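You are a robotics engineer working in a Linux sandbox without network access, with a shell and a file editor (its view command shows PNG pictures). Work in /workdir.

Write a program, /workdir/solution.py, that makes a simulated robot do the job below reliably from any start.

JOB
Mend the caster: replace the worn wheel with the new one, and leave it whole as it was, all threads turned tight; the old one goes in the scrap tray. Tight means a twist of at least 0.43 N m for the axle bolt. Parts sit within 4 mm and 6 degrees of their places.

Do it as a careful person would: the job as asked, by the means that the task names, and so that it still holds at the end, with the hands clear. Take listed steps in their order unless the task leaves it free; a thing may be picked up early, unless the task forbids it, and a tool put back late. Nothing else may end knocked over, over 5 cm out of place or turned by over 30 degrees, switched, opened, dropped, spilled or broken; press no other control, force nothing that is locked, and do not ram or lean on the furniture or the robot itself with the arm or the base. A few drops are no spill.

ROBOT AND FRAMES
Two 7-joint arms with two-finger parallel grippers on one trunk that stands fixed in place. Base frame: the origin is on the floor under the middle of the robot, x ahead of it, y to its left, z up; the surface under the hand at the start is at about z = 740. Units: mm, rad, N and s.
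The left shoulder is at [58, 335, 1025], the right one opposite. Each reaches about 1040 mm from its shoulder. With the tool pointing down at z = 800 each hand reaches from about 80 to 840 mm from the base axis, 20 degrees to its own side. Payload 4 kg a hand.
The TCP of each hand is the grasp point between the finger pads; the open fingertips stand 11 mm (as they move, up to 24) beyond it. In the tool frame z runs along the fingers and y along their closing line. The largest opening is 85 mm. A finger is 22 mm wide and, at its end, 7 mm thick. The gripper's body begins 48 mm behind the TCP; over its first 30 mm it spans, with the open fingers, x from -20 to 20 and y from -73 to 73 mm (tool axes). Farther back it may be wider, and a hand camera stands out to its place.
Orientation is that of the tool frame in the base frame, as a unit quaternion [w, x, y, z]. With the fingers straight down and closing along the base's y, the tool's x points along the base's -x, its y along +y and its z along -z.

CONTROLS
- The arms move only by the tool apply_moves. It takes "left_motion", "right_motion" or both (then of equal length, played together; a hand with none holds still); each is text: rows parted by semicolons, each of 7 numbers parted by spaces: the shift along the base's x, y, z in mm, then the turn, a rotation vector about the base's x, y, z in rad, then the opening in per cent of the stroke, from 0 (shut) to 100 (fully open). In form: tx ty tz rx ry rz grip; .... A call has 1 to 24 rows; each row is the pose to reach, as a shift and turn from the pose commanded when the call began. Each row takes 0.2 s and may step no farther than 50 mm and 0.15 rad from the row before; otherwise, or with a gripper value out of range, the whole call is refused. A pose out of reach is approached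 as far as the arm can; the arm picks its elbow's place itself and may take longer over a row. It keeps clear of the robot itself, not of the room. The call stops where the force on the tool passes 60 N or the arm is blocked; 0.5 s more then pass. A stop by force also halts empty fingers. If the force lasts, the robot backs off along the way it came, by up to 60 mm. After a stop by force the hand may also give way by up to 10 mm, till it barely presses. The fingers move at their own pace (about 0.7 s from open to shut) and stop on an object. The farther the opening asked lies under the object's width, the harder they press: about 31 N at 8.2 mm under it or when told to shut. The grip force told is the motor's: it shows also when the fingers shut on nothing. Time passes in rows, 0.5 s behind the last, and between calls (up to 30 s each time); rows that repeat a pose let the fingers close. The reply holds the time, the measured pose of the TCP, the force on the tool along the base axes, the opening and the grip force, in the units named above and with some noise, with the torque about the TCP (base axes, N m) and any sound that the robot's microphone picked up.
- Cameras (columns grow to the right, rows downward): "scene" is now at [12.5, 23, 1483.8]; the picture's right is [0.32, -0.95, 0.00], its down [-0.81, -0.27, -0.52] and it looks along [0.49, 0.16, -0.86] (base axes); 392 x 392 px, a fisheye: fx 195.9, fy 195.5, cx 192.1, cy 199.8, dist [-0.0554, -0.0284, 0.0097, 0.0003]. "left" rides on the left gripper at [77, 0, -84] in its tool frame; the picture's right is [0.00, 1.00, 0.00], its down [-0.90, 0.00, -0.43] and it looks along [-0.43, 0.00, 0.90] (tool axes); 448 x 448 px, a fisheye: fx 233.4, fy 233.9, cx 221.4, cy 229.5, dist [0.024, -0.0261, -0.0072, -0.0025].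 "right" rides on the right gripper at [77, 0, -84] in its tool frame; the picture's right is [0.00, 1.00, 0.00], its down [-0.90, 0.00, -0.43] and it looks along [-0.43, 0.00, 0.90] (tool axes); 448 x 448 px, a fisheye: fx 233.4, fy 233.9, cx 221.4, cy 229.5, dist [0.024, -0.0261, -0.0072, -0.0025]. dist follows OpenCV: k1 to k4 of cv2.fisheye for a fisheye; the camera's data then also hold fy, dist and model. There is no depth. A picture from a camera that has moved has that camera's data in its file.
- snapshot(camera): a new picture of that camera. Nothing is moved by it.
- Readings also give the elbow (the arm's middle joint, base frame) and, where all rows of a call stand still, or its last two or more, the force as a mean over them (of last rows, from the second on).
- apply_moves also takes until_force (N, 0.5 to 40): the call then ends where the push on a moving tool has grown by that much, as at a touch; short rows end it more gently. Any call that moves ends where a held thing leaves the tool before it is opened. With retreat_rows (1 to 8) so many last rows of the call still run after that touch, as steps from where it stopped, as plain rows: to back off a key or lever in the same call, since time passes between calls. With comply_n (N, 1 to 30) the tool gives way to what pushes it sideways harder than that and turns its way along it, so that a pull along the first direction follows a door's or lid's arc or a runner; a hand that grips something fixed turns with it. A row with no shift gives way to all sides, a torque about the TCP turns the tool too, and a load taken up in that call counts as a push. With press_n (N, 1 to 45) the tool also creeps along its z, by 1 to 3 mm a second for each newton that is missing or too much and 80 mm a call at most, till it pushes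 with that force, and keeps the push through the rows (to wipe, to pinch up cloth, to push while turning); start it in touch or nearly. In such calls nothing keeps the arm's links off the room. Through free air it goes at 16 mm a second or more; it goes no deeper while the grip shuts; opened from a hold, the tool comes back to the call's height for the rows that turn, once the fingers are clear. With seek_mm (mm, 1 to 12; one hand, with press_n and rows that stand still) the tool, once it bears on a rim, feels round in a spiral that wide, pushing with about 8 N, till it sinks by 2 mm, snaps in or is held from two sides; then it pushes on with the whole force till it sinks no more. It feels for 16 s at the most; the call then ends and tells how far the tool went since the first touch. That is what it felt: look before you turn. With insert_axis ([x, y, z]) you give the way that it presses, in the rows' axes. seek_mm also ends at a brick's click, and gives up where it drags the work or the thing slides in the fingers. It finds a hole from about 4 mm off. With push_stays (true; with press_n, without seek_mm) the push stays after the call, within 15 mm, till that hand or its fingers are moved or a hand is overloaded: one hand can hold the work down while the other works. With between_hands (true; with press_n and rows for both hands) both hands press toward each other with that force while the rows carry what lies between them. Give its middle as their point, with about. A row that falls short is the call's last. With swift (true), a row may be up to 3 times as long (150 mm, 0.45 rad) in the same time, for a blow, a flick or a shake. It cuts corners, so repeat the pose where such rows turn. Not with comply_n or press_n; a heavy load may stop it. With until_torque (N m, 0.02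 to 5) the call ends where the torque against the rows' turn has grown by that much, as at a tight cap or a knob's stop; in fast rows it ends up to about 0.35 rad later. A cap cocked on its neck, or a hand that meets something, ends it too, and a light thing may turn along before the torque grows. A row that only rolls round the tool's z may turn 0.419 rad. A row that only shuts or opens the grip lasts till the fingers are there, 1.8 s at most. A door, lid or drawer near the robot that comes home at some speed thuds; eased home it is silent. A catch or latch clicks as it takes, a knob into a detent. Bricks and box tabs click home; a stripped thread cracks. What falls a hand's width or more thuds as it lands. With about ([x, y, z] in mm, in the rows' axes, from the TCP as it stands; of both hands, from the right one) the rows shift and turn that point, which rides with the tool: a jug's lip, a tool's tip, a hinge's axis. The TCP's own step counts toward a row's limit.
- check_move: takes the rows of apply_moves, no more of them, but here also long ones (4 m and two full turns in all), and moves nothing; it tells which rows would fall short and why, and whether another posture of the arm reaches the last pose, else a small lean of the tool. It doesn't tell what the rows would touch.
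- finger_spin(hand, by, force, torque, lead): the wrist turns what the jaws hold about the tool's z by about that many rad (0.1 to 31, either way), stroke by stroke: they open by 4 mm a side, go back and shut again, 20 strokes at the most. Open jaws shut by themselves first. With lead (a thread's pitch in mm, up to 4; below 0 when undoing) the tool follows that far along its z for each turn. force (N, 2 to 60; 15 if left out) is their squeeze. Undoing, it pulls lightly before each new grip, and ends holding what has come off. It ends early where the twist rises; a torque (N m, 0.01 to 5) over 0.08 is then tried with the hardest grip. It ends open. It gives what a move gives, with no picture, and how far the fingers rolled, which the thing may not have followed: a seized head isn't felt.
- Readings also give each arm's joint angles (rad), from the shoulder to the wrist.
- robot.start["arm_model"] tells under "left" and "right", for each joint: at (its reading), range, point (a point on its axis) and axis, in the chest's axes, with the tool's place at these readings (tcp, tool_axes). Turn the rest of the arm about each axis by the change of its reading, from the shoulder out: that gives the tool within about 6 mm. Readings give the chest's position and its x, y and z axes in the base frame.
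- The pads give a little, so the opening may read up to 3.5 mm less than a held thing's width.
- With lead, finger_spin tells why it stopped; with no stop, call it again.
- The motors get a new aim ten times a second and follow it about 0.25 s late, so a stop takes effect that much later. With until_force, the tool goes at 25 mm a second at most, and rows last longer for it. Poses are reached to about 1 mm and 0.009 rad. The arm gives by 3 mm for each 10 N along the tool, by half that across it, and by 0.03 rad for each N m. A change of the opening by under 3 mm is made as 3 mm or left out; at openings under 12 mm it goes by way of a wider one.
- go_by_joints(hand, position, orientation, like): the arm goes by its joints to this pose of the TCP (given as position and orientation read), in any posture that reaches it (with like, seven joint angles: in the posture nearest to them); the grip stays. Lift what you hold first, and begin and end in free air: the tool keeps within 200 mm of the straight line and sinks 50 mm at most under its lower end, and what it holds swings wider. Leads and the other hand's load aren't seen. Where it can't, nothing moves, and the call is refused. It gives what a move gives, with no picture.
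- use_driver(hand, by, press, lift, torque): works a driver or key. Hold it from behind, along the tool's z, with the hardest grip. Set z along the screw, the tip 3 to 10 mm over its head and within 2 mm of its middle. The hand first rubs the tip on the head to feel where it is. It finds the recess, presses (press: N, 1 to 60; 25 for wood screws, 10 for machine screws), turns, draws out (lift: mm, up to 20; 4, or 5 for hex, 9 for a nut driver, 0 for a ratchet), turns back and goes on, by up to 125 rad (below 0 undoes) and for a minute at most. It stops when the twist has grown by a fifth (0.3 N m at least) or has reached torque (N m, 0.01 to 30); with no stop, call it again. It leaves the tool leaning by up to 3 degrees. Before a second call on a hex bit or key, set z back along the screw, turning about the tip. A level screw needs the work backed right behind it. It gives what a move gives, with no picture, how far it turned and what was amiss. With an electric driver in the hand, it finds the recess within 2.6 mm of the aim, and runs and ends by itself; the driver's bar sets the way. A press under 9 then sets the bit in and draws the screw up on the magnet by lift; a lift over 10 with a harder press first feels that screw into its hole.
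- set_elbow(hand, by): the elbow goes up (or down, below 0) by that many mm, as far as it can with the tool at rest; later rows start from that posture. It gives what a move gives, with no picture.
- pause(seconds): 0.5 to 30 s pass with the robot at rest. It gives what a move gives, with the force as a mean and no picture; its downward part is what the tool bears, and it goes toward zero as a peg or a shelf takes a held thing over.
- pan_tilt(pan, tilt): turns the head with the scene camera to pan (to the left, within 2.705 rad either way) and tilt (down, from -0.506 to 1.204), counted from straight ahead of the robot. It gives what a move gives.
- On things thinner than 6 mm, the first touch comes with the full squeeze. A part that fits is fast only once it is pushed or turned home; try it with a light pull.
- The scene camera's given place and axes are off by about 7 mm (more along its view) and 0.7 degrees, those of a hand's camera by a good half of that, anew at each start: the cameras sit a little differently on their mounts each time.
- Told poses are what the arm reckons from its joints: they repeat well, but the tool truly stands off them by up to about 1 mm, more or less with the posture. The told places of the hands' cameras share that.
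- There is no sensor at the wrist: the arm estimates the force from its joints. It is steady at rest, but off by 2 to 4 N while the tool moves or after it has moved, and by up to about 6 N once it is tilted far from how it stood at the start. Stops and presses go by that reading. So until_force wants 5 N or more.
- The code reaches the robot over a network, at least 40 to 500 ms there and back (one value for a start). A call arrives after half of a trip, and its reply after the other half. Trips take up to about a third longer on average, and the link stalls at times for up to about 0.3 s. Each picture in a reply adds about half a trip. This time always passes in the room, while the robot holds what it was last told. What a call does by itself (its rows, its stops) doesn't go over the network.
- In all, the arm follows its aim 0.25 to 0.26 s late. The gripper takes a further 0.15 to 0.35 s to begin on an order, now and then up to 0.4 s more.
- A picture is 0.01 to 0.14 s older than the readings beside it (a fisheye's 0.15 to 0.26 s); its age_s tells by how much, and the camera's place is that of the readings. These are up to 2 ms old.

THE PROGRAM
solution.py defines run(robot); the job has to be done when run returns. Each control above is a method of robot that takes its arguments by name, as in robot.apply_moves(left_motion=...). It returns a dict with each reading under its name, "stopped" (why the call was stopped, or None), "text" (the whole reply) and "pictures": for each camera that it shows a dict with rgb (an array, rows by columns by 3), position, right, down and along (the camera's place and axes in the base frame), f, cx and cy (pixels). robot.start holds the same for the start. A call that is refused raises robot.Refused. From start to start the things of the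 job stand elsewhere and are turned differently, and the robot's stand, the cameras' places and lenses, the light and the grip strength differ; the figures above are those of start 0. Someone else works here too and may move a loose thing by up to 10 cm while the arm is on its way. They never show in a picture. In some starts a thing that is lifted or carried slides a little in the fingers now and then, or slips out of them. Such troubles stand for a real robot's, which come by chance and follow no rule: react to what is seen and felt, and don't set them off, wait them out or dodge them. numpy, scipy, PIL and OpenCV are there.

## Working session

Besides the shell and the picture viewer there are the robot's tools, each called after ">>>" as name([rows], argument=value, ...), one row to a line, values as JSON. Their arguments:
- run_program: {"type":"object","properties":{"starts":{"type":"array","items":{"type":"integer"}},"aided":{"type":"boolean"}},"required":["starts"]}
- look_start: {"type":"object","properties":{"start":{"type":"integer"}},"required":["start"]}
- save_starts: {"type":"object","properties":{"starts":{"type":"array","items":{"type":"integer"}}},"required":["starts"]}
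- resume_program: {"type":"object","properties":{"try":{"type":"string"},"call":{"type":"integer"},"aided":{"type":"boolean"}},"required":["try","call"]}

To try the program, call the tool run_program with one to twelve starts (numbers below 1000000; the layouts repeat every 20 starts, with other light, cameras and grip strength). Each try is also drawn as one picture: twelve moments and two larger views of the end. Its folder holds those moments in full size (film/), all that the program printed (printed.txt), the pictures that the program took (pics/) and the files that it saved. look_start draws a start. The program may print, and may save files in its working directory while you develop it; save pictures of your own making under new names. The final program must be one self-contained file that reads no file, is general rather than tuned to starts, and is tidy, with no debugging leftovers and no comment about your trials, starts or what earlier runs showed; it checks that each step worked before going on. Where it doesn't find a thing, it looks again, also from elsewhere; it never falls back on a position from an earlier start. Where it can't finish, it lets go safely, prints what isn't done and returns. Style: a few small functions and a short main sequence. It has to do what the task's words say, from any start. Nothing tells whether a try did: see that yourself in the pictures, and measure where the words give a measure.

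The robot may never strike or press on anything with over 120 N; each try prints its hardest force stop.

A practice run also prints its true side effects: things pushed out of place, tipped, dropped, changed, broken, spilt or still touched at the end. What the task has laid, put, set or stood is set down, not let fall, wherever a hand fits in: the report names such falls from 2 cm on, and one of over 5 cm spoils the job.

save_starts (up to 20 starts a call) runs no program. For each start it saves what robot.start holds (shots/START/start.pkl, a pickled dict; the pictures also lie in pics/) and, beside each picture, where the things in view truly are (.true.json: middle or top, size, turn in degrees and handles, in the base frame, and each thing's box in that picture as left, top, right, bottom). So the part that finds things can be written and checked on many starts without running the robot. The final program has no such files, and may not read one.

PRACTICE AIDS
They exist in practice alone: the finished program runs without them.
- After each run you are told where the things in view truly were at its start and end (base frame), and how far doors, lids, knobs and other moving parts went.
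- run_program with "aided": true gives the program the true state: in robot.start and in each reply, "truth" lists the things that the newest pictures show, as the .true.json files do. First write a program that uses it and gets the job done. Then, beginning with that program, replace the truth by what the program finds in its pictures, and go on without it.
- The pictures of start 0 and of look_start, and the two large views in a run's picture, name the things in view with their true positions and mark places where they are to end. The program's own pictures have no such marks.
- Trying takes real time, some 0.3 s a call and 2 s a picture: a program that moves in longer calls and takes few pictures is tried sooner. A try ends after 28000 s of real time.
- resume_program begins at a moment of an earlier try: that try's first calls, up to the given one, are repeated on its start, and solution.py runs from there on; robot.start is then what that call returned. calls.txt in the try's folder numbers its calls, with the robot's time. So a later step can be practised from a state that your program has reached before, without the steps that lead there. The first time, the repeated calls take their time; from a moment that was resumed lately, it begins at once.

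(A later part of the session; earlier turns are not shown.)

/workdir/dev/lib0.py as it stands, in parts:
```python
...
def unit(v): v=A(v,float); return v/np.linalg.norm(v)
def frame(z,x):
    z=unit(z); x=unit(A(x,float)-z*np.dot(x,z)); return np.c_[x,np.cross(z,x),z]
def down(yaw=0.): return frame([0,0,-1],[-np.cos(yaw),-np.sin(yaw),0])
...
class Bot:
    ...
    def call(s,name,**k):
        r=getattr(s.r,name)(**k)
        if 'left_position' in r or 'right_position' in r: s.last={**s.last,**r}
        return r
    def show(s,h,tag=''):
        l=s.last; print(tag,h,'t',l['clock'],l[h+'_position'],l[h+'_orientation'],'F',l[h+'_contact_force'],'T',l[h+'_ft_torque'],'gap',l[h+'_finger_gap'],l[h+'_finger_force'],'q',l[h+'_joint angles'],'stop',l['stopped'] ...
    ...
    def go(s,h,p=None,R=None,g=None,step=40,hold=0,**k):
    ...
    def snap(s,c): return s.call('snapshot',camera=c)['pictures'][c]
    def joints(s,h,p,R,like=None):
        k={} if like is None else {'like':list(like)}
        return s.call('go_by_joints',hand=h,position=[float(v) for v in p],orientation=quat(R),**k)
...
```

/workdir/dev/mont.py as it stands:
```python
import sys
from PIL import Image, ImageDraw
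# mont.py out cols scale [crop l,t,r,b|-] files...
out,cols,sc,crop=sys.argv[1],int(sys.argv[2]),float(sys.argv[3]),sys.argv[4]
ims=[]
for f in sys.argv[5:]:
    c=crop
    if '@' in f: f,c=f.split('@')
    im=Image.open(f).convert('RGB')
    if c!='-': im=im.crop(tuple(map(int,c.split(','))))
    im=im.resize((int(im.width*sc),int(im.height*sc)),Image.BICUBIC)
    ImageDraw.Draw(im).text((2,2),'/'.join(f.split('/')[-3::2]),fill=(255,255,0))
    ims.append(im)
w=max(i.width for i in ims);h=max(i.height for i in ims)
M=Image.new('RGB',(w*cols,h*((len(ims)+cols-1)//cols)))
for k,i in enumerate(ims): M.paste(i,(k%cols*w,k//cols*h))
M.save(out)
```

View /workdir/pics/b.png

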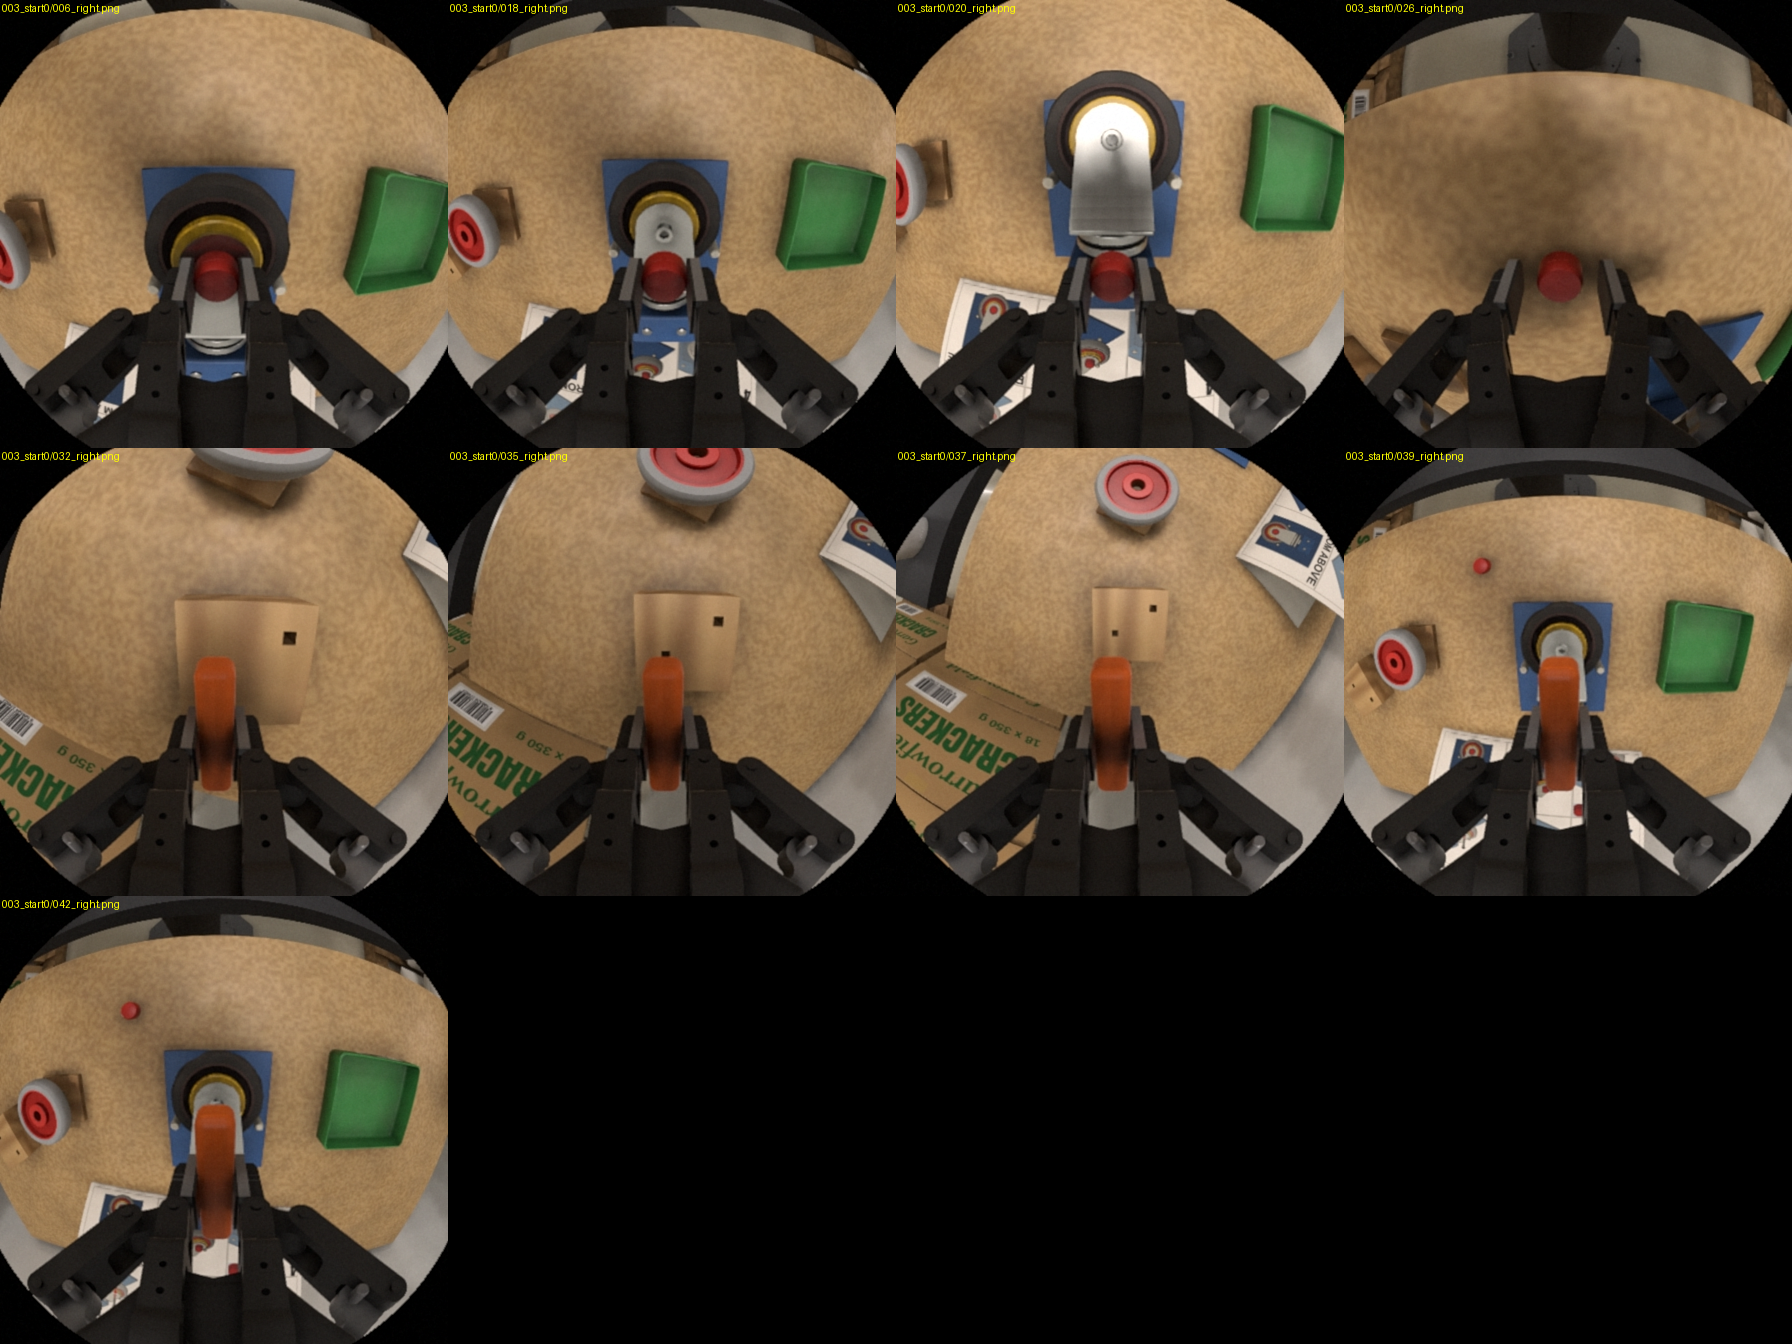

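```bash
cd /workdir; cat > dev/kin.py <<'EOF'
import numpy as np, pickle, json
from scipy.spatial.transform import Rotation as Rot
A=np.array
def rotm(a,t):
    K=A([[0,-a[2],a[1]],[a[2],0,-a[0]],[-a[1],a[0],0]]); return np.eye(3)+np.sin(t)*K+(1-np.cos(t))*K@K
class Arm:
    def __init__(s,start,h):
        m=start['arm_model'][h]; c=A(start['chest position'])
        s.at=A(m['at']); s.rng=A(m['range']); s.pt=A(m['point'])+c; s.ax=A(m['axis']); s.ax/=np.linalg.norm(s.ax,axis=1)[:,None]
        s.tcp=A(m['tcp'])+c; s.R=Rot.from_matrix(A(m['tool_axes']).T).as_matrix()
    def fk(s,q):
        R=np.eye(3); t=np.zeros(3); P=[];X=[]
        for i in range(7):
            P.append(R@s.pt[i]+t); X.append(R@s.ax[i])
            r=rotm(s.ax[i],q[i]-s.at[i]); t=t+R@(s.pt[i]-r@s.pt[i]); R=R@r
        return R@s.tcp+t,R@s.R,A(P),A(X)
    def ik(s,p,R,q,it=60):
        q=A(q,float)
        for _ in range(it):
            p0,R0,P,X=s.fk(q)
            e=np.r_[(p-p0)/300,Rot.from_matrix(R@R0.T).as_rotvec()]
            if np.abs(e).max()<1e-3: return q
            J=np.r_[np.cross(X,p0-P).T/300,X.T]
            d=J.T@np.linalg.solve(J@J.T+1e-3*np.eye(6),e)
            q=np.clip(q+d*min(1,0.5/np.abs(d).max()),s.rng[:,0],s.rng[:,1])
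        return None
def load(s):
    d=pickle.load(open(f'/workdir/shots/{s}/start.pkl','rb')); th={}
    for c in ['scene','right','left']:
        for t in json.load(open(f'/workdir/shots/{s}/pics/000_{c}.true.json'))['things']:
            if 'centre' in t: th[t['name']]=t
    return d,th
EOF
python3 - <<'EOF'
import sys; sys.path.insert(0,'dev')
from kin import *
np.set_printoptions(precision=3,suppress=True,linewidth=150)
d,th=load(0)
for h in('left','right'):
    a=Arm(d,h); p,R,P,X=a.fk(np.zeros(7)); print(h,p,'\n',R,'\n',np.c_[P,X])
a=Arm(d,'right'); print(a.fk([-0.588, 1.253, -0.878, 2.061, -1.155, 0.538, 2.847])[:3])
EOF
```

```text
left [  59.926  328.616 2069.358] 
 [[-1. -0. -0.]
 [ 0. -1.  0.]
 [-0.  0.  1.]] 
 [[  60.     330.     896.3      0.       0.      -1.   ]
 [  60.004  335.412 1024.7      0.       1.       0.   ]
 [  59.953  341.741 1235.121   -0.       0.       1.   ]
 [  59.912  335.427 1445.45     0.       1.       0.   ]
 [  59.902  329.02  1653.979    0.       0.       1.   ]
 [  59.872  328.825 1759.858    0.       1.      -0.   ]
 [  59.878  328.671 1927.358   -0.       0.       1.   ]]
right [  60.011 -328.664 2069.287] 
 [[-1. -0. -0.]
 [ 0. -1. -0.]
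 [-0. -0.  1.]] 
 [[  60.    -330.     896.3      0.       0.       1.   ]
 [  59.974 -335.381 1024.7      0.       1.       0.   ]
 [  59.994 -341.74  1235.095   -0.       0.      -1.   ]
 [  60.045 -335.381 1445.457    0.       1.       0.   ]
 [  60.045 -328.979 1653.839   -0.       0.      -1.   ]
 [  59.984 -328.791 1759.787    0.       1.       0.   ]
 [  60.017 -328.659 1927.287    0.       0.      -1.   ]]
(array([435.775, -27.817, 876.359]), array([[-0.005,  1.   , -0.   ],
       [ 0.241,  0.001,  0.97 ],
       [ 0.97 ,  0.005, -0.241]]), array([[  60.   , -330.   ,  896.3  ],
       [  56.993, -334.463, 1024.7  ],
       [ 219.76 , -450.626, 1090.424],
       [ 387.027, -557.232, 1160.778],
       [ 419.487, -403.934, 1023.264],
       [ 435.684, -328.186,  950.98 ],
       [ 435.788, -165.619,  910.631]]))
```

```bash
cd /workdir; python3 dev/mont.py pics/a.png 5 0.95 - $(for s in $(seq 0 19); do echo shots/$s/pics/000_scene.png; done)
```

```text
(no output)
```

View /workdir/pics/a.png

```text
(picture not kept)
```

```bash
cd /workdir; cat > dev/cam.py <<'EOF'
import numpy as np, cv2, json
from PIL import Image
A=np.array
def loadpic(f):
    d=json.load(open(f.replace('.png','.json'))); d={k:(A(v) if isinstance(v,list) else v) for k,v in d.items()}
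    d['rgb']=A(Image.open(f).convert('RGB')); return d
def proj(c,P):
    P=A(P,float); v=P-c['position']; x,y,z=v@c['right'],v@c['down'],v@c['along']
    r=np.hypot(x,y)+1e-9; t=np.arctan2(r,z); k=c['dist']; td=t*(1+k[0]*t**2+k[1]*t**4+k[2]*t**6+k[3]*t**8)
    return np.stack([c['cx']+c['f']*td*x/r,c['cy']+c['fy']*td*y/r],-1)
def ray(c,uv):
    uv=A(uv,float); x=(uv[...,0]-c['cx'])/c['f']; y=(uv[...,1]-c['cy'])/c['fy']; td=np.hypot(x,y)+1e-9; t=td.copy(); k=c['dist']
    for _ in range(12): t=td/(1+k[0]*t**2+k[1]*t**4+k[2]*t**6+k[3]*t**8)
    s=np.sin(t)/td
    return (s*x)[...,None]*c['right']+(s*y)[...,None]*c['down']+np.cos(t)[...,None]*c['along']
def plane(c,o,ex,ey,half,res=0.2,hy=None):
    hy=hy or half
    u=np.arange(-half,half,res); v=np.arange(-hy,hy,res); U,V=np.meshgrid(u,v)
    P=A(o,float)+U[...,None]*A(ex,float)+V[...,None]*A(ey,float)
    m=proj(c,P).astype(np.float32)
    return cv2.remap(c['rgb'],m[...,0],m[...,1],cv2.INTER_CUBIC)
def grid(im,half,res,hy=None,step=10,gamma=1.0):
    hy=hy or half
    im=(255*(im/255.)**gamma).astype(np.uint8).copy()
    for a in range(-int(half//step)*step,int(half)+1,step):
        x=int(round((a+half)/res)); 
        for b in range(-int(hy//step)*step,int(hy)+1,step):
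            y=int(round((b+hy)/res)); cv2.drawMarker(im,(x,y),(0,255,255) if a and b else (0,255,0),cv2.MARKER_CROSS,5,1)
    return im
EOF
python3 - <<'EOF'
import sys; sys.path.insert(0,'dev')
from cam import *
o=[]
for f,c in (('runs/003_start0/pics/020_right.png',[436,83,840]),('runs/002_start0/pics/018_right.png',[459,-175,823])):
    p=loadpic(f); print(p['position']); o.append(grid(plane(p,c,[0,1,0],[1,0,0],65,0.16),65,0.16,gamma=0.6))
Image.fromarray(np.hstack(o)).save('pics/a.png')
EOF
cat > dev/e3.py <<'EOF'
def run(robot):
    b=Bot(robot); h='right'; b.grip[h]=0
    ax=A([436,83,826.])
    b.last=b.call('pause',seconds=0.5)
    r=b.call('use_driver',hand=h,by=-6.3,press=10,lift=5); print(r['text'].split('head pan')[1]); b.show(h)
    for i in range(3):
        r=b.call('use_driver',hand=h,by=-20,press=10,lift=5); print(r['text'].split('head pan')[1]); b.show(h)
        print([t for t in b.call('snapshot',camera='left')['truth'] if 'bolt' in t['name']])
        print({k:v for k,v in r.items() if k[:4] not in('left','righ','text','ches','trut')})
EOF
cat dev/lib0.py dev/e3.py > solution.py
```

```text
[430.3  82.5 999.2]
[ 383.5 -175.1  954.1]
```

View /workdir/pics/a.png

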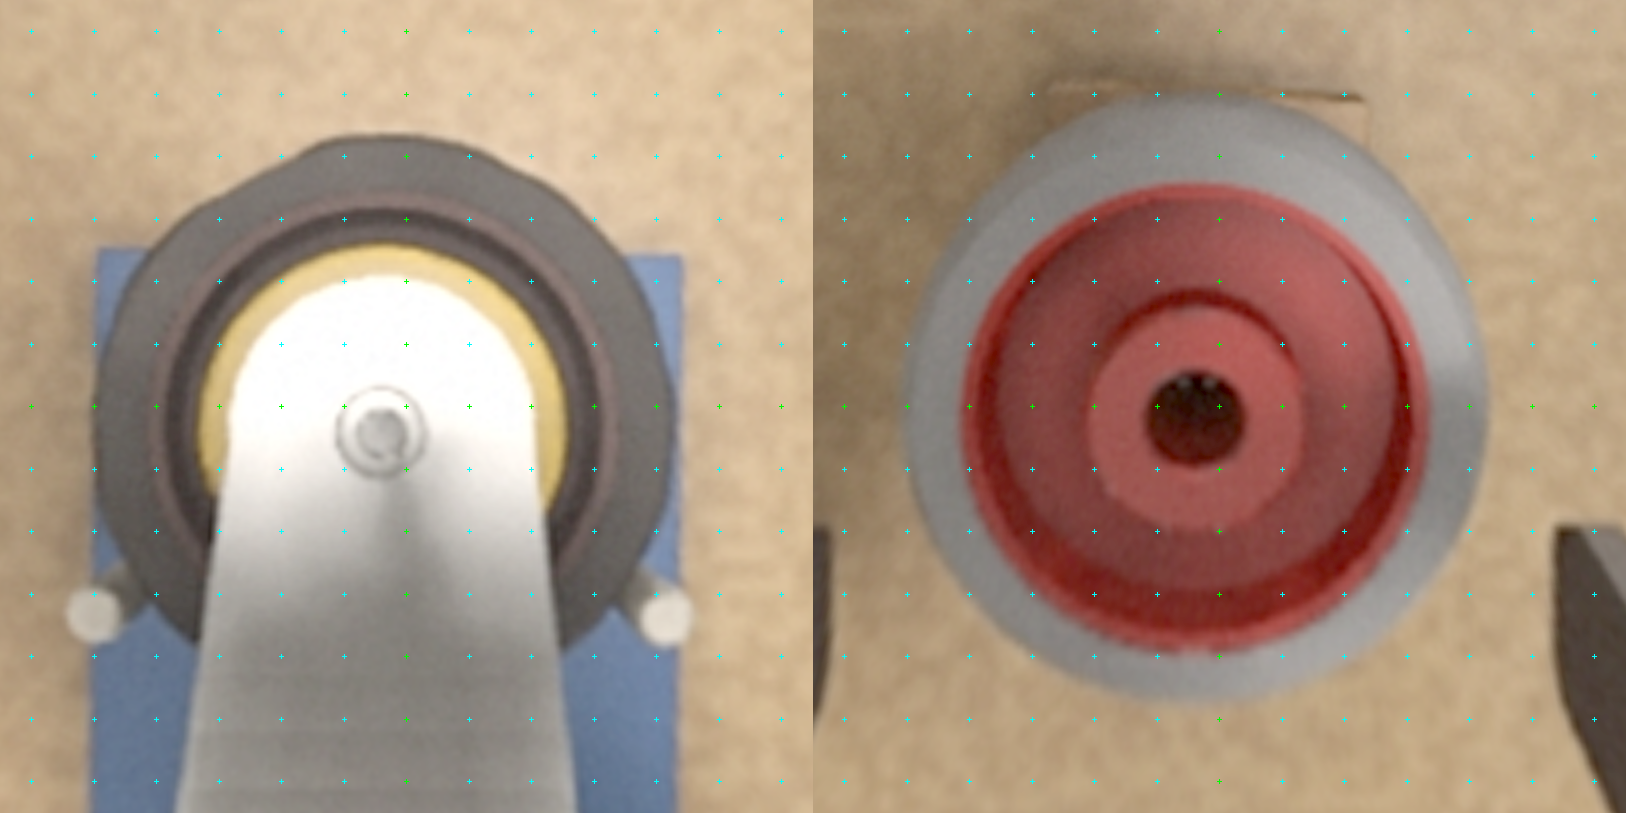

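>>> resume_program(try="003_start0", call=35, aided=true)

```text
start 0: the program ran to its end; ended at 282 s after 8 calls; force stops 0; side effects: caster key is still touched; picture: runs/004_start0/film.png
truly, at the start (base frame, mm): caster holder middle [491.0, 82.0, 799.0], turned -90.0 degrees; new wheel middle [459.0, -175.0, 809.0], turned -93.0 degrees; thread guard middle [436.0, 83.0, 834.0], turned -90.0 degrees; bolt cover middle [436.0, 83.0, 863.0], turned -90.0 degrees; worn wheel middle [436.0, 83.0, 826.0], turned -90.0 degrees; scrap tray top [460.0, 330.0, 744.0], turned -90.0 degrees; scrap tray middle [460.0, 330.0, 760.0], turned -90.0 degrees; wheel stand middle [459.0, -175.0, 770.0], turned -93.0 degrees; hex key middle [517.0, -359.0, 804.0], turned -65.0 degrees
truly, at the end (base frame, mm): caster holder middle [491.0, 82.0, 799.0], turned -90.0 degrees; new wheel middle [459.0, -175.0, 809.0], turned -93.0 degrees; thread guard middle [436.0, 83.0, 834.0], turned -90.0 degrees; axle bolt middle [436.0, 83.0, 827.0], turned -90.0 degrees; bolt cover middle [336.0, -37.0, 749.0], turned -90.0 degrees; worn wheel middle [436.0, 83.0, 826.0], turned -90.0 degrees; scrap tray top [460.0, 330.0, 744.0], turned -90.0 degrees; hex key middle [427.0, 74.0, 910.0], turned 20.0 degrees; wheel stand middle [459.0, -175.0, 770.0], turned -93.0 degrees; scrap tray middle [460.0, 330.0, 760.0], turned -90.0 degrees; leaflet middle [759.0, 26.0, 873.0], turned -98.0 degrees
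, tilt: [0.323, 1.026]
turned: -2.478
stopped: the bit has left its recess
 right t 108.6 [423.7, 73.8, 975.9] [0.023, -0.278, 0.96, 0.003] F [-2.3, -1.4, 0.5] T [0.05, -0.34, 0.1] gap 17.9 30.6 q [0.707, 0.595, -0.248, 1.281, 0.169, 1.243, 2.742] stop the bit has left its recess
, tilt: [0.323, 1.026]
turned: 0.0
stopped: the bit has found no recess
 right t 171.4 [421.6, 71.9, 975.9] [-0.003, 1.0, 0.011, -0.016] F [-1.3, -0.4, 0.4] T [0.14, -0.11, -0.01] gap 17.9 31.2 q [1.21, 0.686, 0.754, 1.244, -0.478, 1.405, -0.461] stop the bit has found no recess
[{'name': 'axle bolt', 'centre': [436.0, 83.0, 827.0], 'size': [13.0, 13.0, 70.0], 'yaw': -90.0, 'tilt': 0, 'foot_top_z': [792.0, 862.0]}, {'name': 'bolt cover', 'centre': [336.0, -37.0, 749.0], 'size': [25.0, 25.0, 18.0], 'yaw': -90.0, 'tilt': 0, 'foot_top_z': [740.0, 758.0]}]
{'stopped': 'the bit has found no recess', 'clock': 171.4, 'head pan, tilt': [0.323, 1.026], 'turned': 0.0, 'pictures': {}}
, tilt: [0.323, 1.026]
turned: 0.0
stopped: the bit has found no recess
 right t 234.3 [423.9, 74.2, 976.5] [0.001, 0.987, 0.162, -0.018] F [-0.5, -0.8, 0.5] T [0.21, -0.15, -0.02] gap 17.9 31.0 q [1.265, 0.744, 0.906, 1.215, -0.574, 1.471, -0.099] stop the bit has found no recess
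[{'name': 'axle bolt', 'centre': [436.0, 83.0, 827.0], 'size': [13.0, 13.0, 70.0], 'yaw': -90.0, 'tilt': 0, 'foot_top_z': [792.0, 862.0]}, {'name': 'bolt cover', 'centre': [336.0, -37.0, 749.0], 'size': [25.0, 25.0, 18.0], 'yaw': -90.0, 'tilt': 0, 'foot_top_z': [740.0, 758.0]}]
{'stopped': 'the bit has found no recess', 'clock': 234.3, 'head pan, tilt': [0.323, 1.026], 'turned': 0.0, 'pictures': {}}
, tilt: [0.323, 1.026]
turned: 0.0
stopped: the bit has found no recess
 right t 282.1 [423.9, 73.8, 985.4] [0.019, -0.177, 0.984, -0.002] F [0.0, -3.5, 4.1] T [-0.18, 0.19, 0.13] gap 17.9 30.9 q [1.475, 1.072, 1.709, 1.281, -1.117, 1.787, -2.883] stop the bit has found no recess
[{'name': 'axle bolt', 'centre': [436.0, 83.0, 827.0], 'size': [13.0, 13.0, 70.0], 'yaw': -90.0, 'tilt': 0, 'foot_top_z': [792.0, 862.0]}, {'name': 'bolt cover', 'centre': [336.0, -37.0, 749.0], 'size': [25.0, 25.0, 18.0], 'yaw': -90.0, 'tilt': 0, 'foot_top_z': [740.0, 758.0]}]
{'stopped': 'the bit has found no recess', 'clock': 282.1, 'head pan, tilt': [0.323, 1.026], 'turned': 0.0, 'pictures': {}}
```

```bash
cd /workdir; R=runs/004_start0; head -5 $R/printed.txt | cut -c1-250; ls $R $R/film $R/pics; cat $R/calls.txt | tail -10
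```

```text
, tilt: [0.323, 1.026]
turned: -2.478
stopped: the bit has left its recess
 right t 108.6 [423.7, 73.8, 975.9] [0.023, -0.278, 0.96, 0.003] F [-2.3, -1.4, 0.5] T [0.05, -0.34, 0.1] gap 17.9 30.6 q [0.707, 0.595, -0.248, 1.281, 0.169, 1.243, 2.742] stop the bit has left its recess
, tilt: [0.323, 1.026]
runs/004_start0:
calls.txt
film
film.png
pics
printed.txt
solution.py

runs/004_start0/film:
00_0s.png
01_7s.png
02_12s.png
03_18s.png
04_23s.png
05_31s.png
06_43s.png
07_109s.png
08_171s.png
09_234s.png
10_282s.png
11_282s.png

runs/004_start0/pics:
043_right.json
043_right.png
049_left.json
049_left.png
052_left.json
052_left.png
055_left.json
055_left.png
34 43.4 s apply_moves
35 43.5 s snapshot
36 44.5 s pause
37 108.6 s use_driver
38 171.4 s use_driver
39 171.5 s snapshot
40 234.3 s use_driver
41 234.4 s snapshot
42 282.1 s use_driver
43 282.2 s snapshot
```

View /workdir/runs/004_start0/film.png

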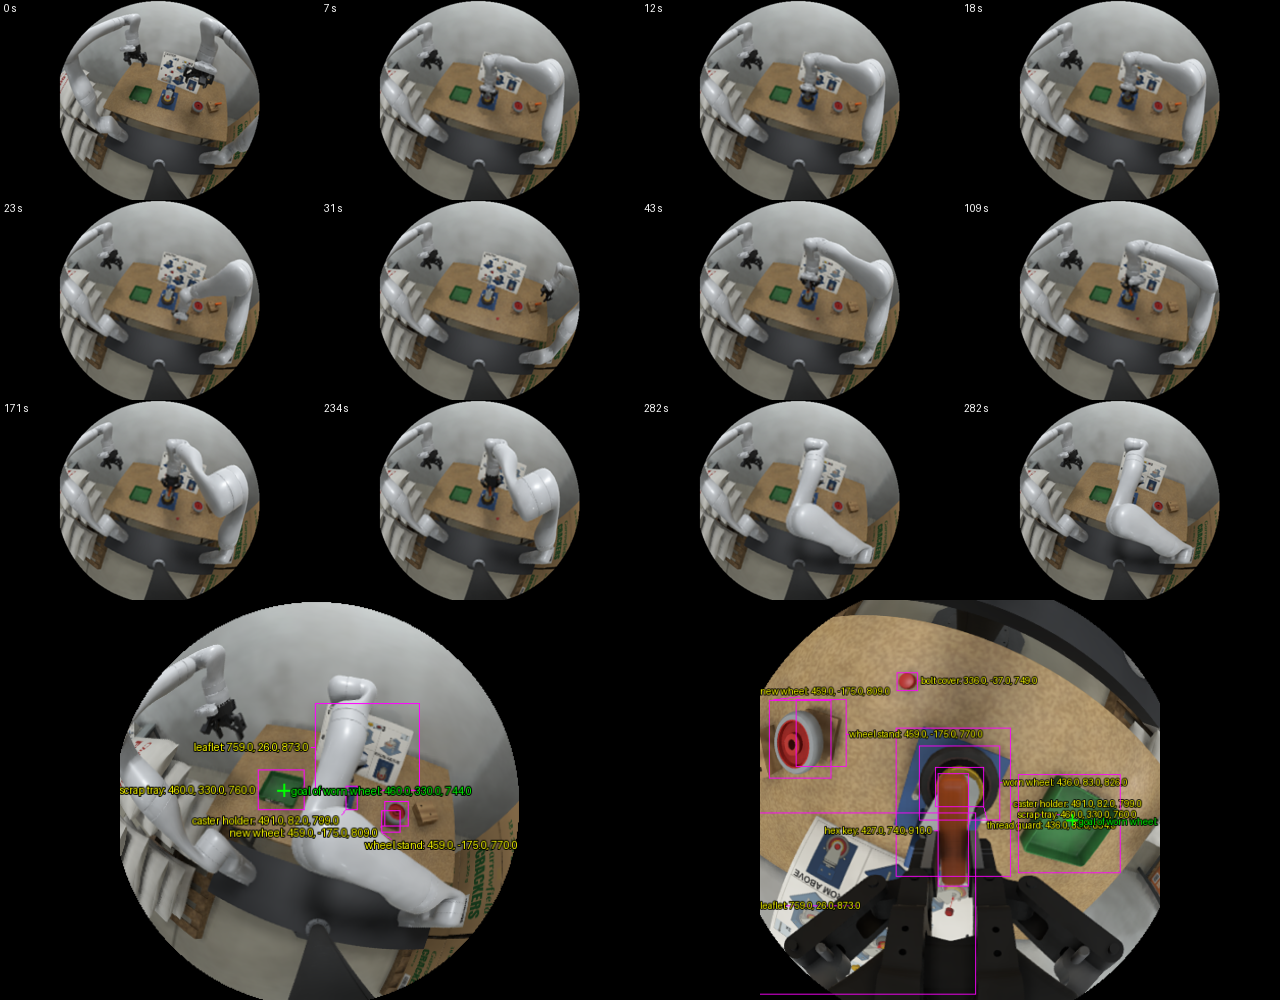

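```bash
cd /workdir; cat > dev/feas.py <<'EOF'
import sys; sys.path.insert(0,'/workdir/dev')
from kin import *
L1,L2,L3=420.8,314.4,309.5
def swivels(h,p,z):
    S=A([60,330 if h=='left' else -330,1024.7]); W=p-L3*z; d=W-S; D=np.linalg.norm(d)
    c=(D*D-L1*L1-L2*L2)/(2*L1*L2)
    if abs(c)>1 or np.arccos(c)>2.5: return []
    n=d/D; a=(L1*L1-L2*L2+D*D)/(2*D); r=np.sqrt(L1*L1-a*a)
    u=A([0,0,1])-n*n[2]; u/=np.linalg.norm(u); v=np.cross(n,u); out=[]
    for f in np.radians(np.arange(-120,121,5)):
        E=S+a*n+r*(u*np.cos(f)+v*np.sin(f))
        bend=np.arccos(np.dot(W-E,z)/L2); sh=np.arccos((E-S)[2]/L1)
        if bend<1.98 and sh<2.1 and E[2]>900: out.append(np.degrees(f))
    return out
def line(h,c,extra=None):
    s=''
    for az in range(60,301,5):
        e=A([np.cos(np.radians(az)),np.sin(np.radians(az)),0])
        f=swivels(h,c+54*e,-e); W=c+(54+L3)*e
        ch='.' if not f else str(min(9,int(min(np.abs(f))/15)))
        if f and (np.hypot(*W[:2])<110 or min(np.hypot(W[0]-60,W[1]-330),np.hypot(W[0]-60,W[1]+330))<130): ch='x'
        if extra and ch not in'.x' and extra(az): ch='o'
        s+=ch
    return s
if __name__=='__main__':
  print(' '*14,''.join('%-6d'%a for a in range(60,301,30)))
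  for s in range(20):
    d,th=load(s); c=A(th['worn wheel']['centre']); fr=th['caster holder']['yaw']+270
    f=A([np.cos(np.radians(fr)),np.sin(np.radians(fr)),0]); ex=lambda az:abs(az-fr)>100
    w=A(th['new wheel']['centre'])
    print('%2d %3d L seat '%(s,fr),line('left',c,ex),' R',line('right',c,ex),' newL',line('left',w))
    print('         out  ',line('left',c+85*f,ex),' R',line('right',c+85*f,ex),' newR',line('right',w))
EOF
python3 dev/feas.py
```

```text
               60    90    120   150   180   210   240   270   300   
 0 180 L seat  oooo0000000000........000xxxx0000000001..........  R ...............xxxxxx0000xxxx0001331000000000oooo  newL 0000000000000000000000000xxxxxx..................
         out   oooo00000000.........000xxxxxxx000000013.........  R ...............xxxxx0000xxxxxxx001...10000000oooo  newR .......100000000000000000.......00000000000000000
 1 178 L seat  oooo0000000........00xxxxxxx0000xxxxx............  R .............xxxxx000xxxxxxx000.......000000ooooo  newL 0000000000000000000000000xxxxx...................
         out   oooo00000.........00000xxxxx0000xxxxx............  R .............xxxx000000xxxxx0000.........000ooooo  newR .......100000000000000000......000000000000000000
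 2 192 L seat  ooooooo0000001332100xxxxxx000xxxxx1..............  R ..........3100000000xxxxxx00.......000000000000oo  newL 000000000000000000000000xxxxx....................
         out   ooooooo0000.....000xxxxxxx000xxxxx...............  R ..........100x00000xxxxxxx00..........000000000oo  newR .....3100000000000000000.......000000000000000001
 3 153 L seat  0000000000000000123100000000000000001............  R ..............0000000000000000121000000oooooooooo  newL 000000000000000000000000000xx0...................
         out   0000000000000000....1000000000000000003..........  R ...............000000000000000012310000oooooooooo  newR .......2000000000000000001...1000000000000000001.
 4 206 L seat  oooooooooo000.......000xxxxx0000000001...........  R ..............xxxxx0000xxxxx000123310000000000000  newL 00000000012..2100xxxxxxx00000xxx.................
         out   oooooooooo0........00xxxxxxx000xxxxxx............  R .............xxxxx000xxxxxxx000.......00000000000  newR ........100000000xxxxxxx00000........000000000000
 5 181 L seat  ooooo0000000000000000000000000000................  R ..........10000000000000000133210000000000000oooo  newL .0000000000000000000000xxxx......................
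         out   ooooo00000000012100000000000xxxx0................  R .........200000000000000000......000000000000oooo  newR ....2000000000000000000.....0000000000000000002..
 6 151 L seat  000000000000001233100000000000000000.............  R ............300000000000000000233210000oooooooooo  newL 000000000000000000000000xxxxx....................
         out   0000000000000.......00xxxxxxx000000002...........  R .............3xxxxx000xxxxxxx001....000oooooooooo  newR .....3000000000000000000......0000000000000000014
 7 151 L seat  0000000000000000123210000000000000000............  R ..............0000000000000000021000000oooooooooo  newL ...00000000000000000000000000....................
         out   0000000000000000.....000000000000000001..........  R ...............00xxx0000000000012310000oooooooooo  newR ........3000000000000000013210000000000000000....
 8 183 L seat  ooooo00000000013..10000xxx00000000003............  R ............30000000000xxx000013.310000000000oooo  newL ...00000000000000000000000000....................
         out   ooooo0000000.......00xxxxxxx000xxxxxx............  R ............3xxxxx000xxxxxxx00.......00000000oooo  newR .........0000000000000000123100000000000000004...
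 9 173 L seat  ooo000000000001233100000x000000000003............  R ............300000000000x000001332100000000oooooo  newL .00000000000000000000000000000...................
         out   ooo000000000.......00xxxxxxx0000xxxx2............  R .............xxxxx000xxxxxxx000......000000oooooo  newR ........1000000000000000012332100000000000000002.
10 166 L seat  oo000000000000000.....000000000000000002.........  R ................00xx0000000000000110000000ooooooo  newL .0000000000000000000000000000000.................
         out   oo000000000000.........000xxxxx0000000001........  R .................xxxxx0000xxxxx00122100000ooooooo  newR ...........0000000000000000123100000000000000002.
11 157 L seat  300000000000000001232100000000000000002..........  R ................000000000000000000000000ooooooooo  newL 0000000000000000000000000000x00..................
         out   0000000000000000.......00000000000000001o........  R .................xxxx0000000000001100000ooooooooo  newR ........20000000000000000012..1000000000000000001
12 162 L seat  o0000000000001332100xxxxxx000xxxxx2..............  R ..........3100000000xxxxxx00.......000000oooooooo  newL 000000000000000000000xxxxxx......................
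         out   o0000000000.......00xxxxxxx000xxxxxx.............  R ...........3xxxxx000xxxxxxx00.........000oooooooo  newR ..1000000000000000000.........0000000000000000001
13 165 L seat  o00000000000000000000000000xxxx0.................  R ........100000000000000000......0000000000ooooooo  newL 000000000000000000000xxxxx.......................
         out   o00000000000132100xxxxx0000xxxxxx................  R ........1000000000xxxxx000.........0000000ooooooo  newR ..2000000000000000000.......000000000000000001...
14 206 L seat  oooooooooo00002321000000000000xx003..............  R ..........300000000000000000......000000000000000  newL .00000000000000000000000xxx......................
         out   oooooooooo002332000xxxxxx000xxxxx................  R .........o000000000xxxxxx00.........0000000000000  newR .....1000000000000000001...1000000000000000001...
15 164 L seat  o000000000000013210000000000000000...............  R ..........200000000000000000.....00000000oooooooo  newL 0000000000133100xxxxxxx0000xxxx..................
         out   o0000000000012..2100xxxxxx000xxxxxx..............  R ...........100000000xxxxxx00........00000oooooooo  newR ......1000000000xxxxxxx0000........00000000000000
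16 184 L seat  ooooo0000000012331000xxxxx00000xxx02.............  R ...........3100000000xxxxx000......0000000000oooo  newL 00000000000000000000000xxxx......................
         out   ooooo000000......000xxxxxxx000xxxxx..............  R ...........2xxxx0000xxxxxxx00.........0000000oooo  newR ....3100000000000000000......0000000000000000013.
17 132 L seat  00000000000000.....0000xxxx00000000oo............  R .............1000000000xxxx00012..2oooooooooooooo  newL 000000000000000000x0000xxxxx.....................
         out   000000000000.........000xxxxxx00000ooooo.........  R ...............xxxxxx000xxxxxx00123oooooooooooooo  newR ...200000000000000x0000........000000000000000000
18 195 L seat  .oooooo00000000000000000000000000................  R ............000000000000000013100000000000000002.  newL ......000000000000000000000......................
         out   ooooooo00000000110000000000000000................  R ..........1000000000000000012.320000000000000000o  newR ..........00000000000000000000000000000000.......
19 192 L seat  ooooooo0000........000xxxxxxx000xxxxx4...........  R .............xxxxxx000xxxxxxx00.......000000000oo  newL 00000000000122100xxxxx000xxxxxx..................
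         out   ooooooo0..........00000xxxx00000xxxx.............  R .............xxxx000000xxxx00000.........000000oo  newR ......10000000000xxxxx000.........000000000000000
```

```bash
cd /workdir; cat >> dev/lib0.py <<'EOF'
def level(az,pitch=0.):
    e=A([np.cos(az),np.sin(az),0]); z=-e*np.cos(pitch)-A([0,0,1])*np.sin(pitch)
    return frame(z,np.cross([0,0,1],e))
def posture(h,p,R,swivel=0.):
    L1,L2,L3=420.8,314.4,309.5; s=1 if h=='left' else -1
    S=A([60,330*s,1024.7]); W=A(p,float)-L3*R[:,2]; D=np.linalg.norm(W-S); n=(W-S)/D
    a=(L1*L1-L2*L2+D*D)/(2*D); u=unit(A([0,0,1])-n*n[2])
    E=S+a*n+np.sqrt(max(0,L1*L1-a*a))*(u*np.cos(swivel)+np.cross(n,u)*np.sin(swivel))
    z=unit(E-S); f=unit(W-E); U=frame(z,f)
    a1,a2,a3=Rot.from_matrix(U).as_euler('ZYZ'); a4=np.arccos(z@f)
    a5,a6,a7=Rot.from_matrix((U@Rot.from_euler('y',a4).as_matrix()).T@R@np.diag([-1,-1,1])).as_euler('ZYZ')
    return A([-s*a1,a2,s*a3,a4,s*a5,a6,s*a7])
def tr(r,*names):
    for t in r.get('truth',[]):
        if any(n in t['name'] for n in names) and 'centre' in t: print('   truth',t['name'],t['centre'],'yaw',t['yaw'],'tilt',t['tilt'],t['foot_top_z'])
def tail(r): return r['text'].split('head pan')[1].split('\n',1)[-1].replace('\n',' | ')
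EOF
cat > dev/e3.py <<'EOF'
def run(robot):
    b=Bot(robot); h='right'; b.grip[h]=0
    ax=A([436,83,826.])
    b.last=b.call('pause',seconds=0.5)
    R=level(np.radians(100),0.25); p=A([436,83,862.])-R[:,2]*70
    q=posture('left',p+[0,0,100],R); print(q)
    r=b.joints('left',p+[0,0,100],R,q); b.show('left'); print(tail(r))
    b.go('left',p,R,hold=2); b.show('left'); b.snap('left'); b.snap('scene')
    for y in (0,np.pi/2,np.pi):
        b.go(h,[436,83,980],down(y),hold=2); b.go(h,[436,83,980],down(y),hold=2); b.show(h); r=b.call('snapshot',camera='left'); tr(r,'key')
EOF
cat dev/lib0.py dev/e3.py > solution.py
```

```text
(no output)
```

>>> resume_program(try="003_start0", call=35, aided=true)

```text
start 0: the program crashed; ended at 45 s after 2 calls; force stops 0; side effects: caster key is still touched; picture: runs/005_start0/film.png
truly, at the start (base frame, mm): caster holder middle [491.0, 82.0, 799.0], turned -90.0 degrees; new wheel middle [459.0, -175.0, 809.0], turned -93.0 degrees; thread guard middle [436.0, 83.0, 834.0], turned -90.0 degrees; bolt cover middle [436.0, 83.0, 863.0], turned -90.0 degrees; worn wheel middle [436.0, 83.0, 826.0], turned -90.0 degrees; scrap tray top [460.0, 330.0, 744.0], turned -90.0 degrees; scrap tray middle [460.0, 330.0, 760.0], turned -90.0 degrees; wheel stand middle [459.0, -175.0, 770.0], turned -93.0 degrees; hex key middle [517.0, -359.0, 804.0], turned -65.0 degrees
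truly, at the end (base frame, mm): caster holder middle [491.0, 82.0, 799.0], turned -90.0 degrees; new wheel middle [459.0, -175.0, 809.0], turned -93.0 degrees; thread guard middle [436.0, 83.0, 834.0], turned -90.0 degrees; axle bolt middle [436.0, 83.0, 827.0], turned -90.0 degrees; bolt cover middle [336.0, -37.0, 749.0], turned -90.0 degrees; worn wheel middle [436.0, 83.0, 826.0], turned -90.0 degrees; scrap tray top [460.0, 330.0, 744.0], turned -90.0 degrees; hex key middle [435.0, 84.0, 925.0], turned 0.0 degrees; scrap tray middle [460.0, 330.0, 760.0], turned -90.0 degrees; wheel stand middle [459.0, -175.0, 770.0], turned -93.0 degrees; leaflet middle [759.0, 26.0, 873.0], turned -98.0 degrees
[-3.53311106e-01  6.47771557e-01  5.55111512e-17  2.24053643e+00
 -1.33528614e+00  1.37317775e+00 -1.82501159e+00]
Traceback (most recent call last):
  File "solution.py", line 65, in run
    r=b.joints('left',p+[0,0,100],R,q); b.show('left'); print(tail(r))
  File "solution.py", line 38, in joints
    return s.call('go_by_joints',hand=h,position=[float(v) for v in p],orientation=quat(R),**k)
           ~~~~~~^^^^^^^^^^^^^^^^^^^^^^^^^^^^^^^^^^^^^^^^^^^^^^^^^^^^^^^^^^^^^^^^^^^^^^^^^^^^^^
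  File "solution.py", line 16, in call
    r=getattr(s.r,name)(**k)
Refused: it found no way there; nothing moved
```

```bash
cd /workdir; sed -i 's/^A=np.array$/A=np.array\nnp.set_printoptions(precision=2,suppress=True,linewidth=160)/' dev/lib0.py; cat > dev/e3.py <<'EOF'
def run(robot):
    b=Bot(robot); h='right'; b.grip[h]=0
    ax=A([436,83,826.])
    b.last=b.call('pause',seconds=0.5)
    R=level(np.radians(100),0.25); p=A([436,83,862.])-R[:,2]*70
    p1=p-R[:,2]*90+[0,0,60]
    q=posture('left',p1,R); print(q)
    try:
        r=b.joints('left',p1,R,q); b.show('left'); print(tail(r))
    except robot.Refused as e:
        print(e)
        b.go('left',[400,350,1050],down(np.radians(100+90+180))); b.show('left')
        b.go('left',p1,R); b.show('left')
    r=b.go('left',p,R,hold=2); b.show('left'); print(tail(r)); b.snap('left'); b.snap('scene')
    for y in (0,np.pi/2,np.pi):
        b.go(h,[436,83,980],down(y),hold=2); b.go(h,[436,83,980],down(y),hold=2); b.show(h); r=b.call('snapshot',camera='left'); tr(r,'key')
EOF
cat dev/lib0.py dev/e3.py > solution.py
```

```text
(no output)
```

>>> resume_program(try="003_start0", call=35, aided=true)

```text
start 0: the program ran to its end; ended at 70 s after 14 calls; force stops 0; side effects: caster key is still touched; picture: runs/006_start0/film.png
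truly, at the start (base frame, mm): caster holder middle [491.0, 82.0, 799.0], turned -90.0 degrees; new wheel middle [459.0, -175.0, 809.0], turned -93.0 degrees; thread guard middle [436.0, 83.0, 834.0], turned -90.0 degrees; bolt cover middle [436.0, 83.0, 863.0], turned -90.0 degrees; worn wheel middle [436.0, 83.0, 826.0], turned -90.0 degrees; scrap tray top [460.0, 330.0, 744.0], turned -90.0 degrees; scrap tray middle [460.0, 330.0, 760.0], turned -90.0 degrees; wheel stand middle [459.0, -175.0, 770.0], turned -93.0 degrees; hex key middle [517.0, -359.0, 804.0], turned -65.0 degrees
truly, at the end (base frame, mm): caster holder middle [491.0, 82.0, 799.0], turned -90.0 degrees; new wheel middle [459.0, -175.0, 809.0], turned -93.0 degrees; thread guard middle [436.0, 83.0, 834.0], turned -90.0 degrees; axle bolt middle [436.0, 83.0, 827.0], turned -90.0 degrees; bolt cover middle [336.0, -37.0, 749.0], turned -90.0 degrees; worn wheel middle [436.0, 83.0, 826.0], turned -90.0 degrees; scrap tray top [460.0, 330.0, 744.0], turned -90.0 degrees; hex key middle [433.0, 81.0, 919.0], turned 88.0 degrees; scrap tray middle [460.0, 330.0, 760.0], turned -90.0 degrees; wheel stand middle [459.0, -175.0, 770.0], turned -93.0 degrees; leaflet middle [759.0, 26.0, 873.0], turned -98.0 degrees
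[-0.59  0.72  0.    2.16 -1.1   1.43 -1.81]
 left t 59.3 [409.2, 235.9, 961.6] [0.052, -0.069, 0.786, -0.612] F [0.9, 3.4, 0.1] T [-0.46, 0.28, -0.04] gap 85.0 0.1 q [-0.602, 0.721, -0.005, 2.157, -1.098, 1.435, -1.817] stop None
, tilt: [0.323, 1.026]
 left t 61.0 [423.4, 149.2, 879.0] [0.056, -0.069, 0.788, -0.61] F [1.7, 2.8, 0.7] T [-0.16, 0.28, -0.31] gap 85.0 0.1 q [-0.429, 0.951, -0.098, 2.229, -1.384, 1.232, -1.546] stop None
, tilt: [0.323, 1.026]
 right t 63.5 [436.0, 83.3, 979.8] [-0.002, 0.002, 1.0, 0.0] F [-1.9, -0.6, -0.6] T [0.01, -0.3, 0.0] gap 17.9 30.9 q [0.904, 0.646, 0.147, 1.159, -0.093, 1.347, 2.372] stop None
   truth hex key [434.0, 84.0, 924.0] yaw 0.0 tilt 0 [868.0, 980.0]
 right t 68.2 [434.7, 81.7, 979.9] [0.004, -0.69, 0.724, 0.001] F [0.7, -0.8, 0.4] T [0.14, 0.13, -0.06] gap 17.9 30.8 q [0.374, 1.314, -1.993, 1.152, 1.494, 2.049, 3.065] stop None
   truth hex key [434.0, 81.0, 919.0] yaw 87.0 tilt 1 [863.0, 976.0]
 right t 69.8 [432.6, 80.9, 979.4] [0.007, -0.693, 0.721, 0.0] F [-1.2, 1.0, -0.9] T [-0.07, -0.1, -0.08] gap 17.9 30.5 q [0.37, 1.314, -1.993, 1.171, 1.494, 2.044, 3.06] stop None
   truth hex key [433.0, 81.0, 919.0] yaw 88.0 tilt 1 [862.0, 976.0]
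```

```bash
cd /workdir; R=runs/006_start0; ls $R/pics | grep png | tr '\n' ' '; cat $R/calls.txt | tail -14 | tr '\n' ';'; L=($(ls $R/pics/*left.png)); python3 dev/mont.py pics/b.png 2 1.9 - ${L[1]} $R/pics/*scene.png
```

```text
044_right.png 049_left.png 050_scene.png 053_left.png 057_left.png 060_left.png 36 44.5 s pause;37 59.3 s go_by_joints;38 61.0 s apply_moves;39 61.1 s snapshot;40 61.2 s snapshot;41 62.4 s apply_moves;42 63.5 s apply_moves;43 63.6 s snapshot;44 67.5 s apply_moves;45 68.2 s apply_moves;46 68.3 s snapshot;47 69.1 s apply_moves;48 69.8 s apply_moves;49 69.9 s snapshot;
```

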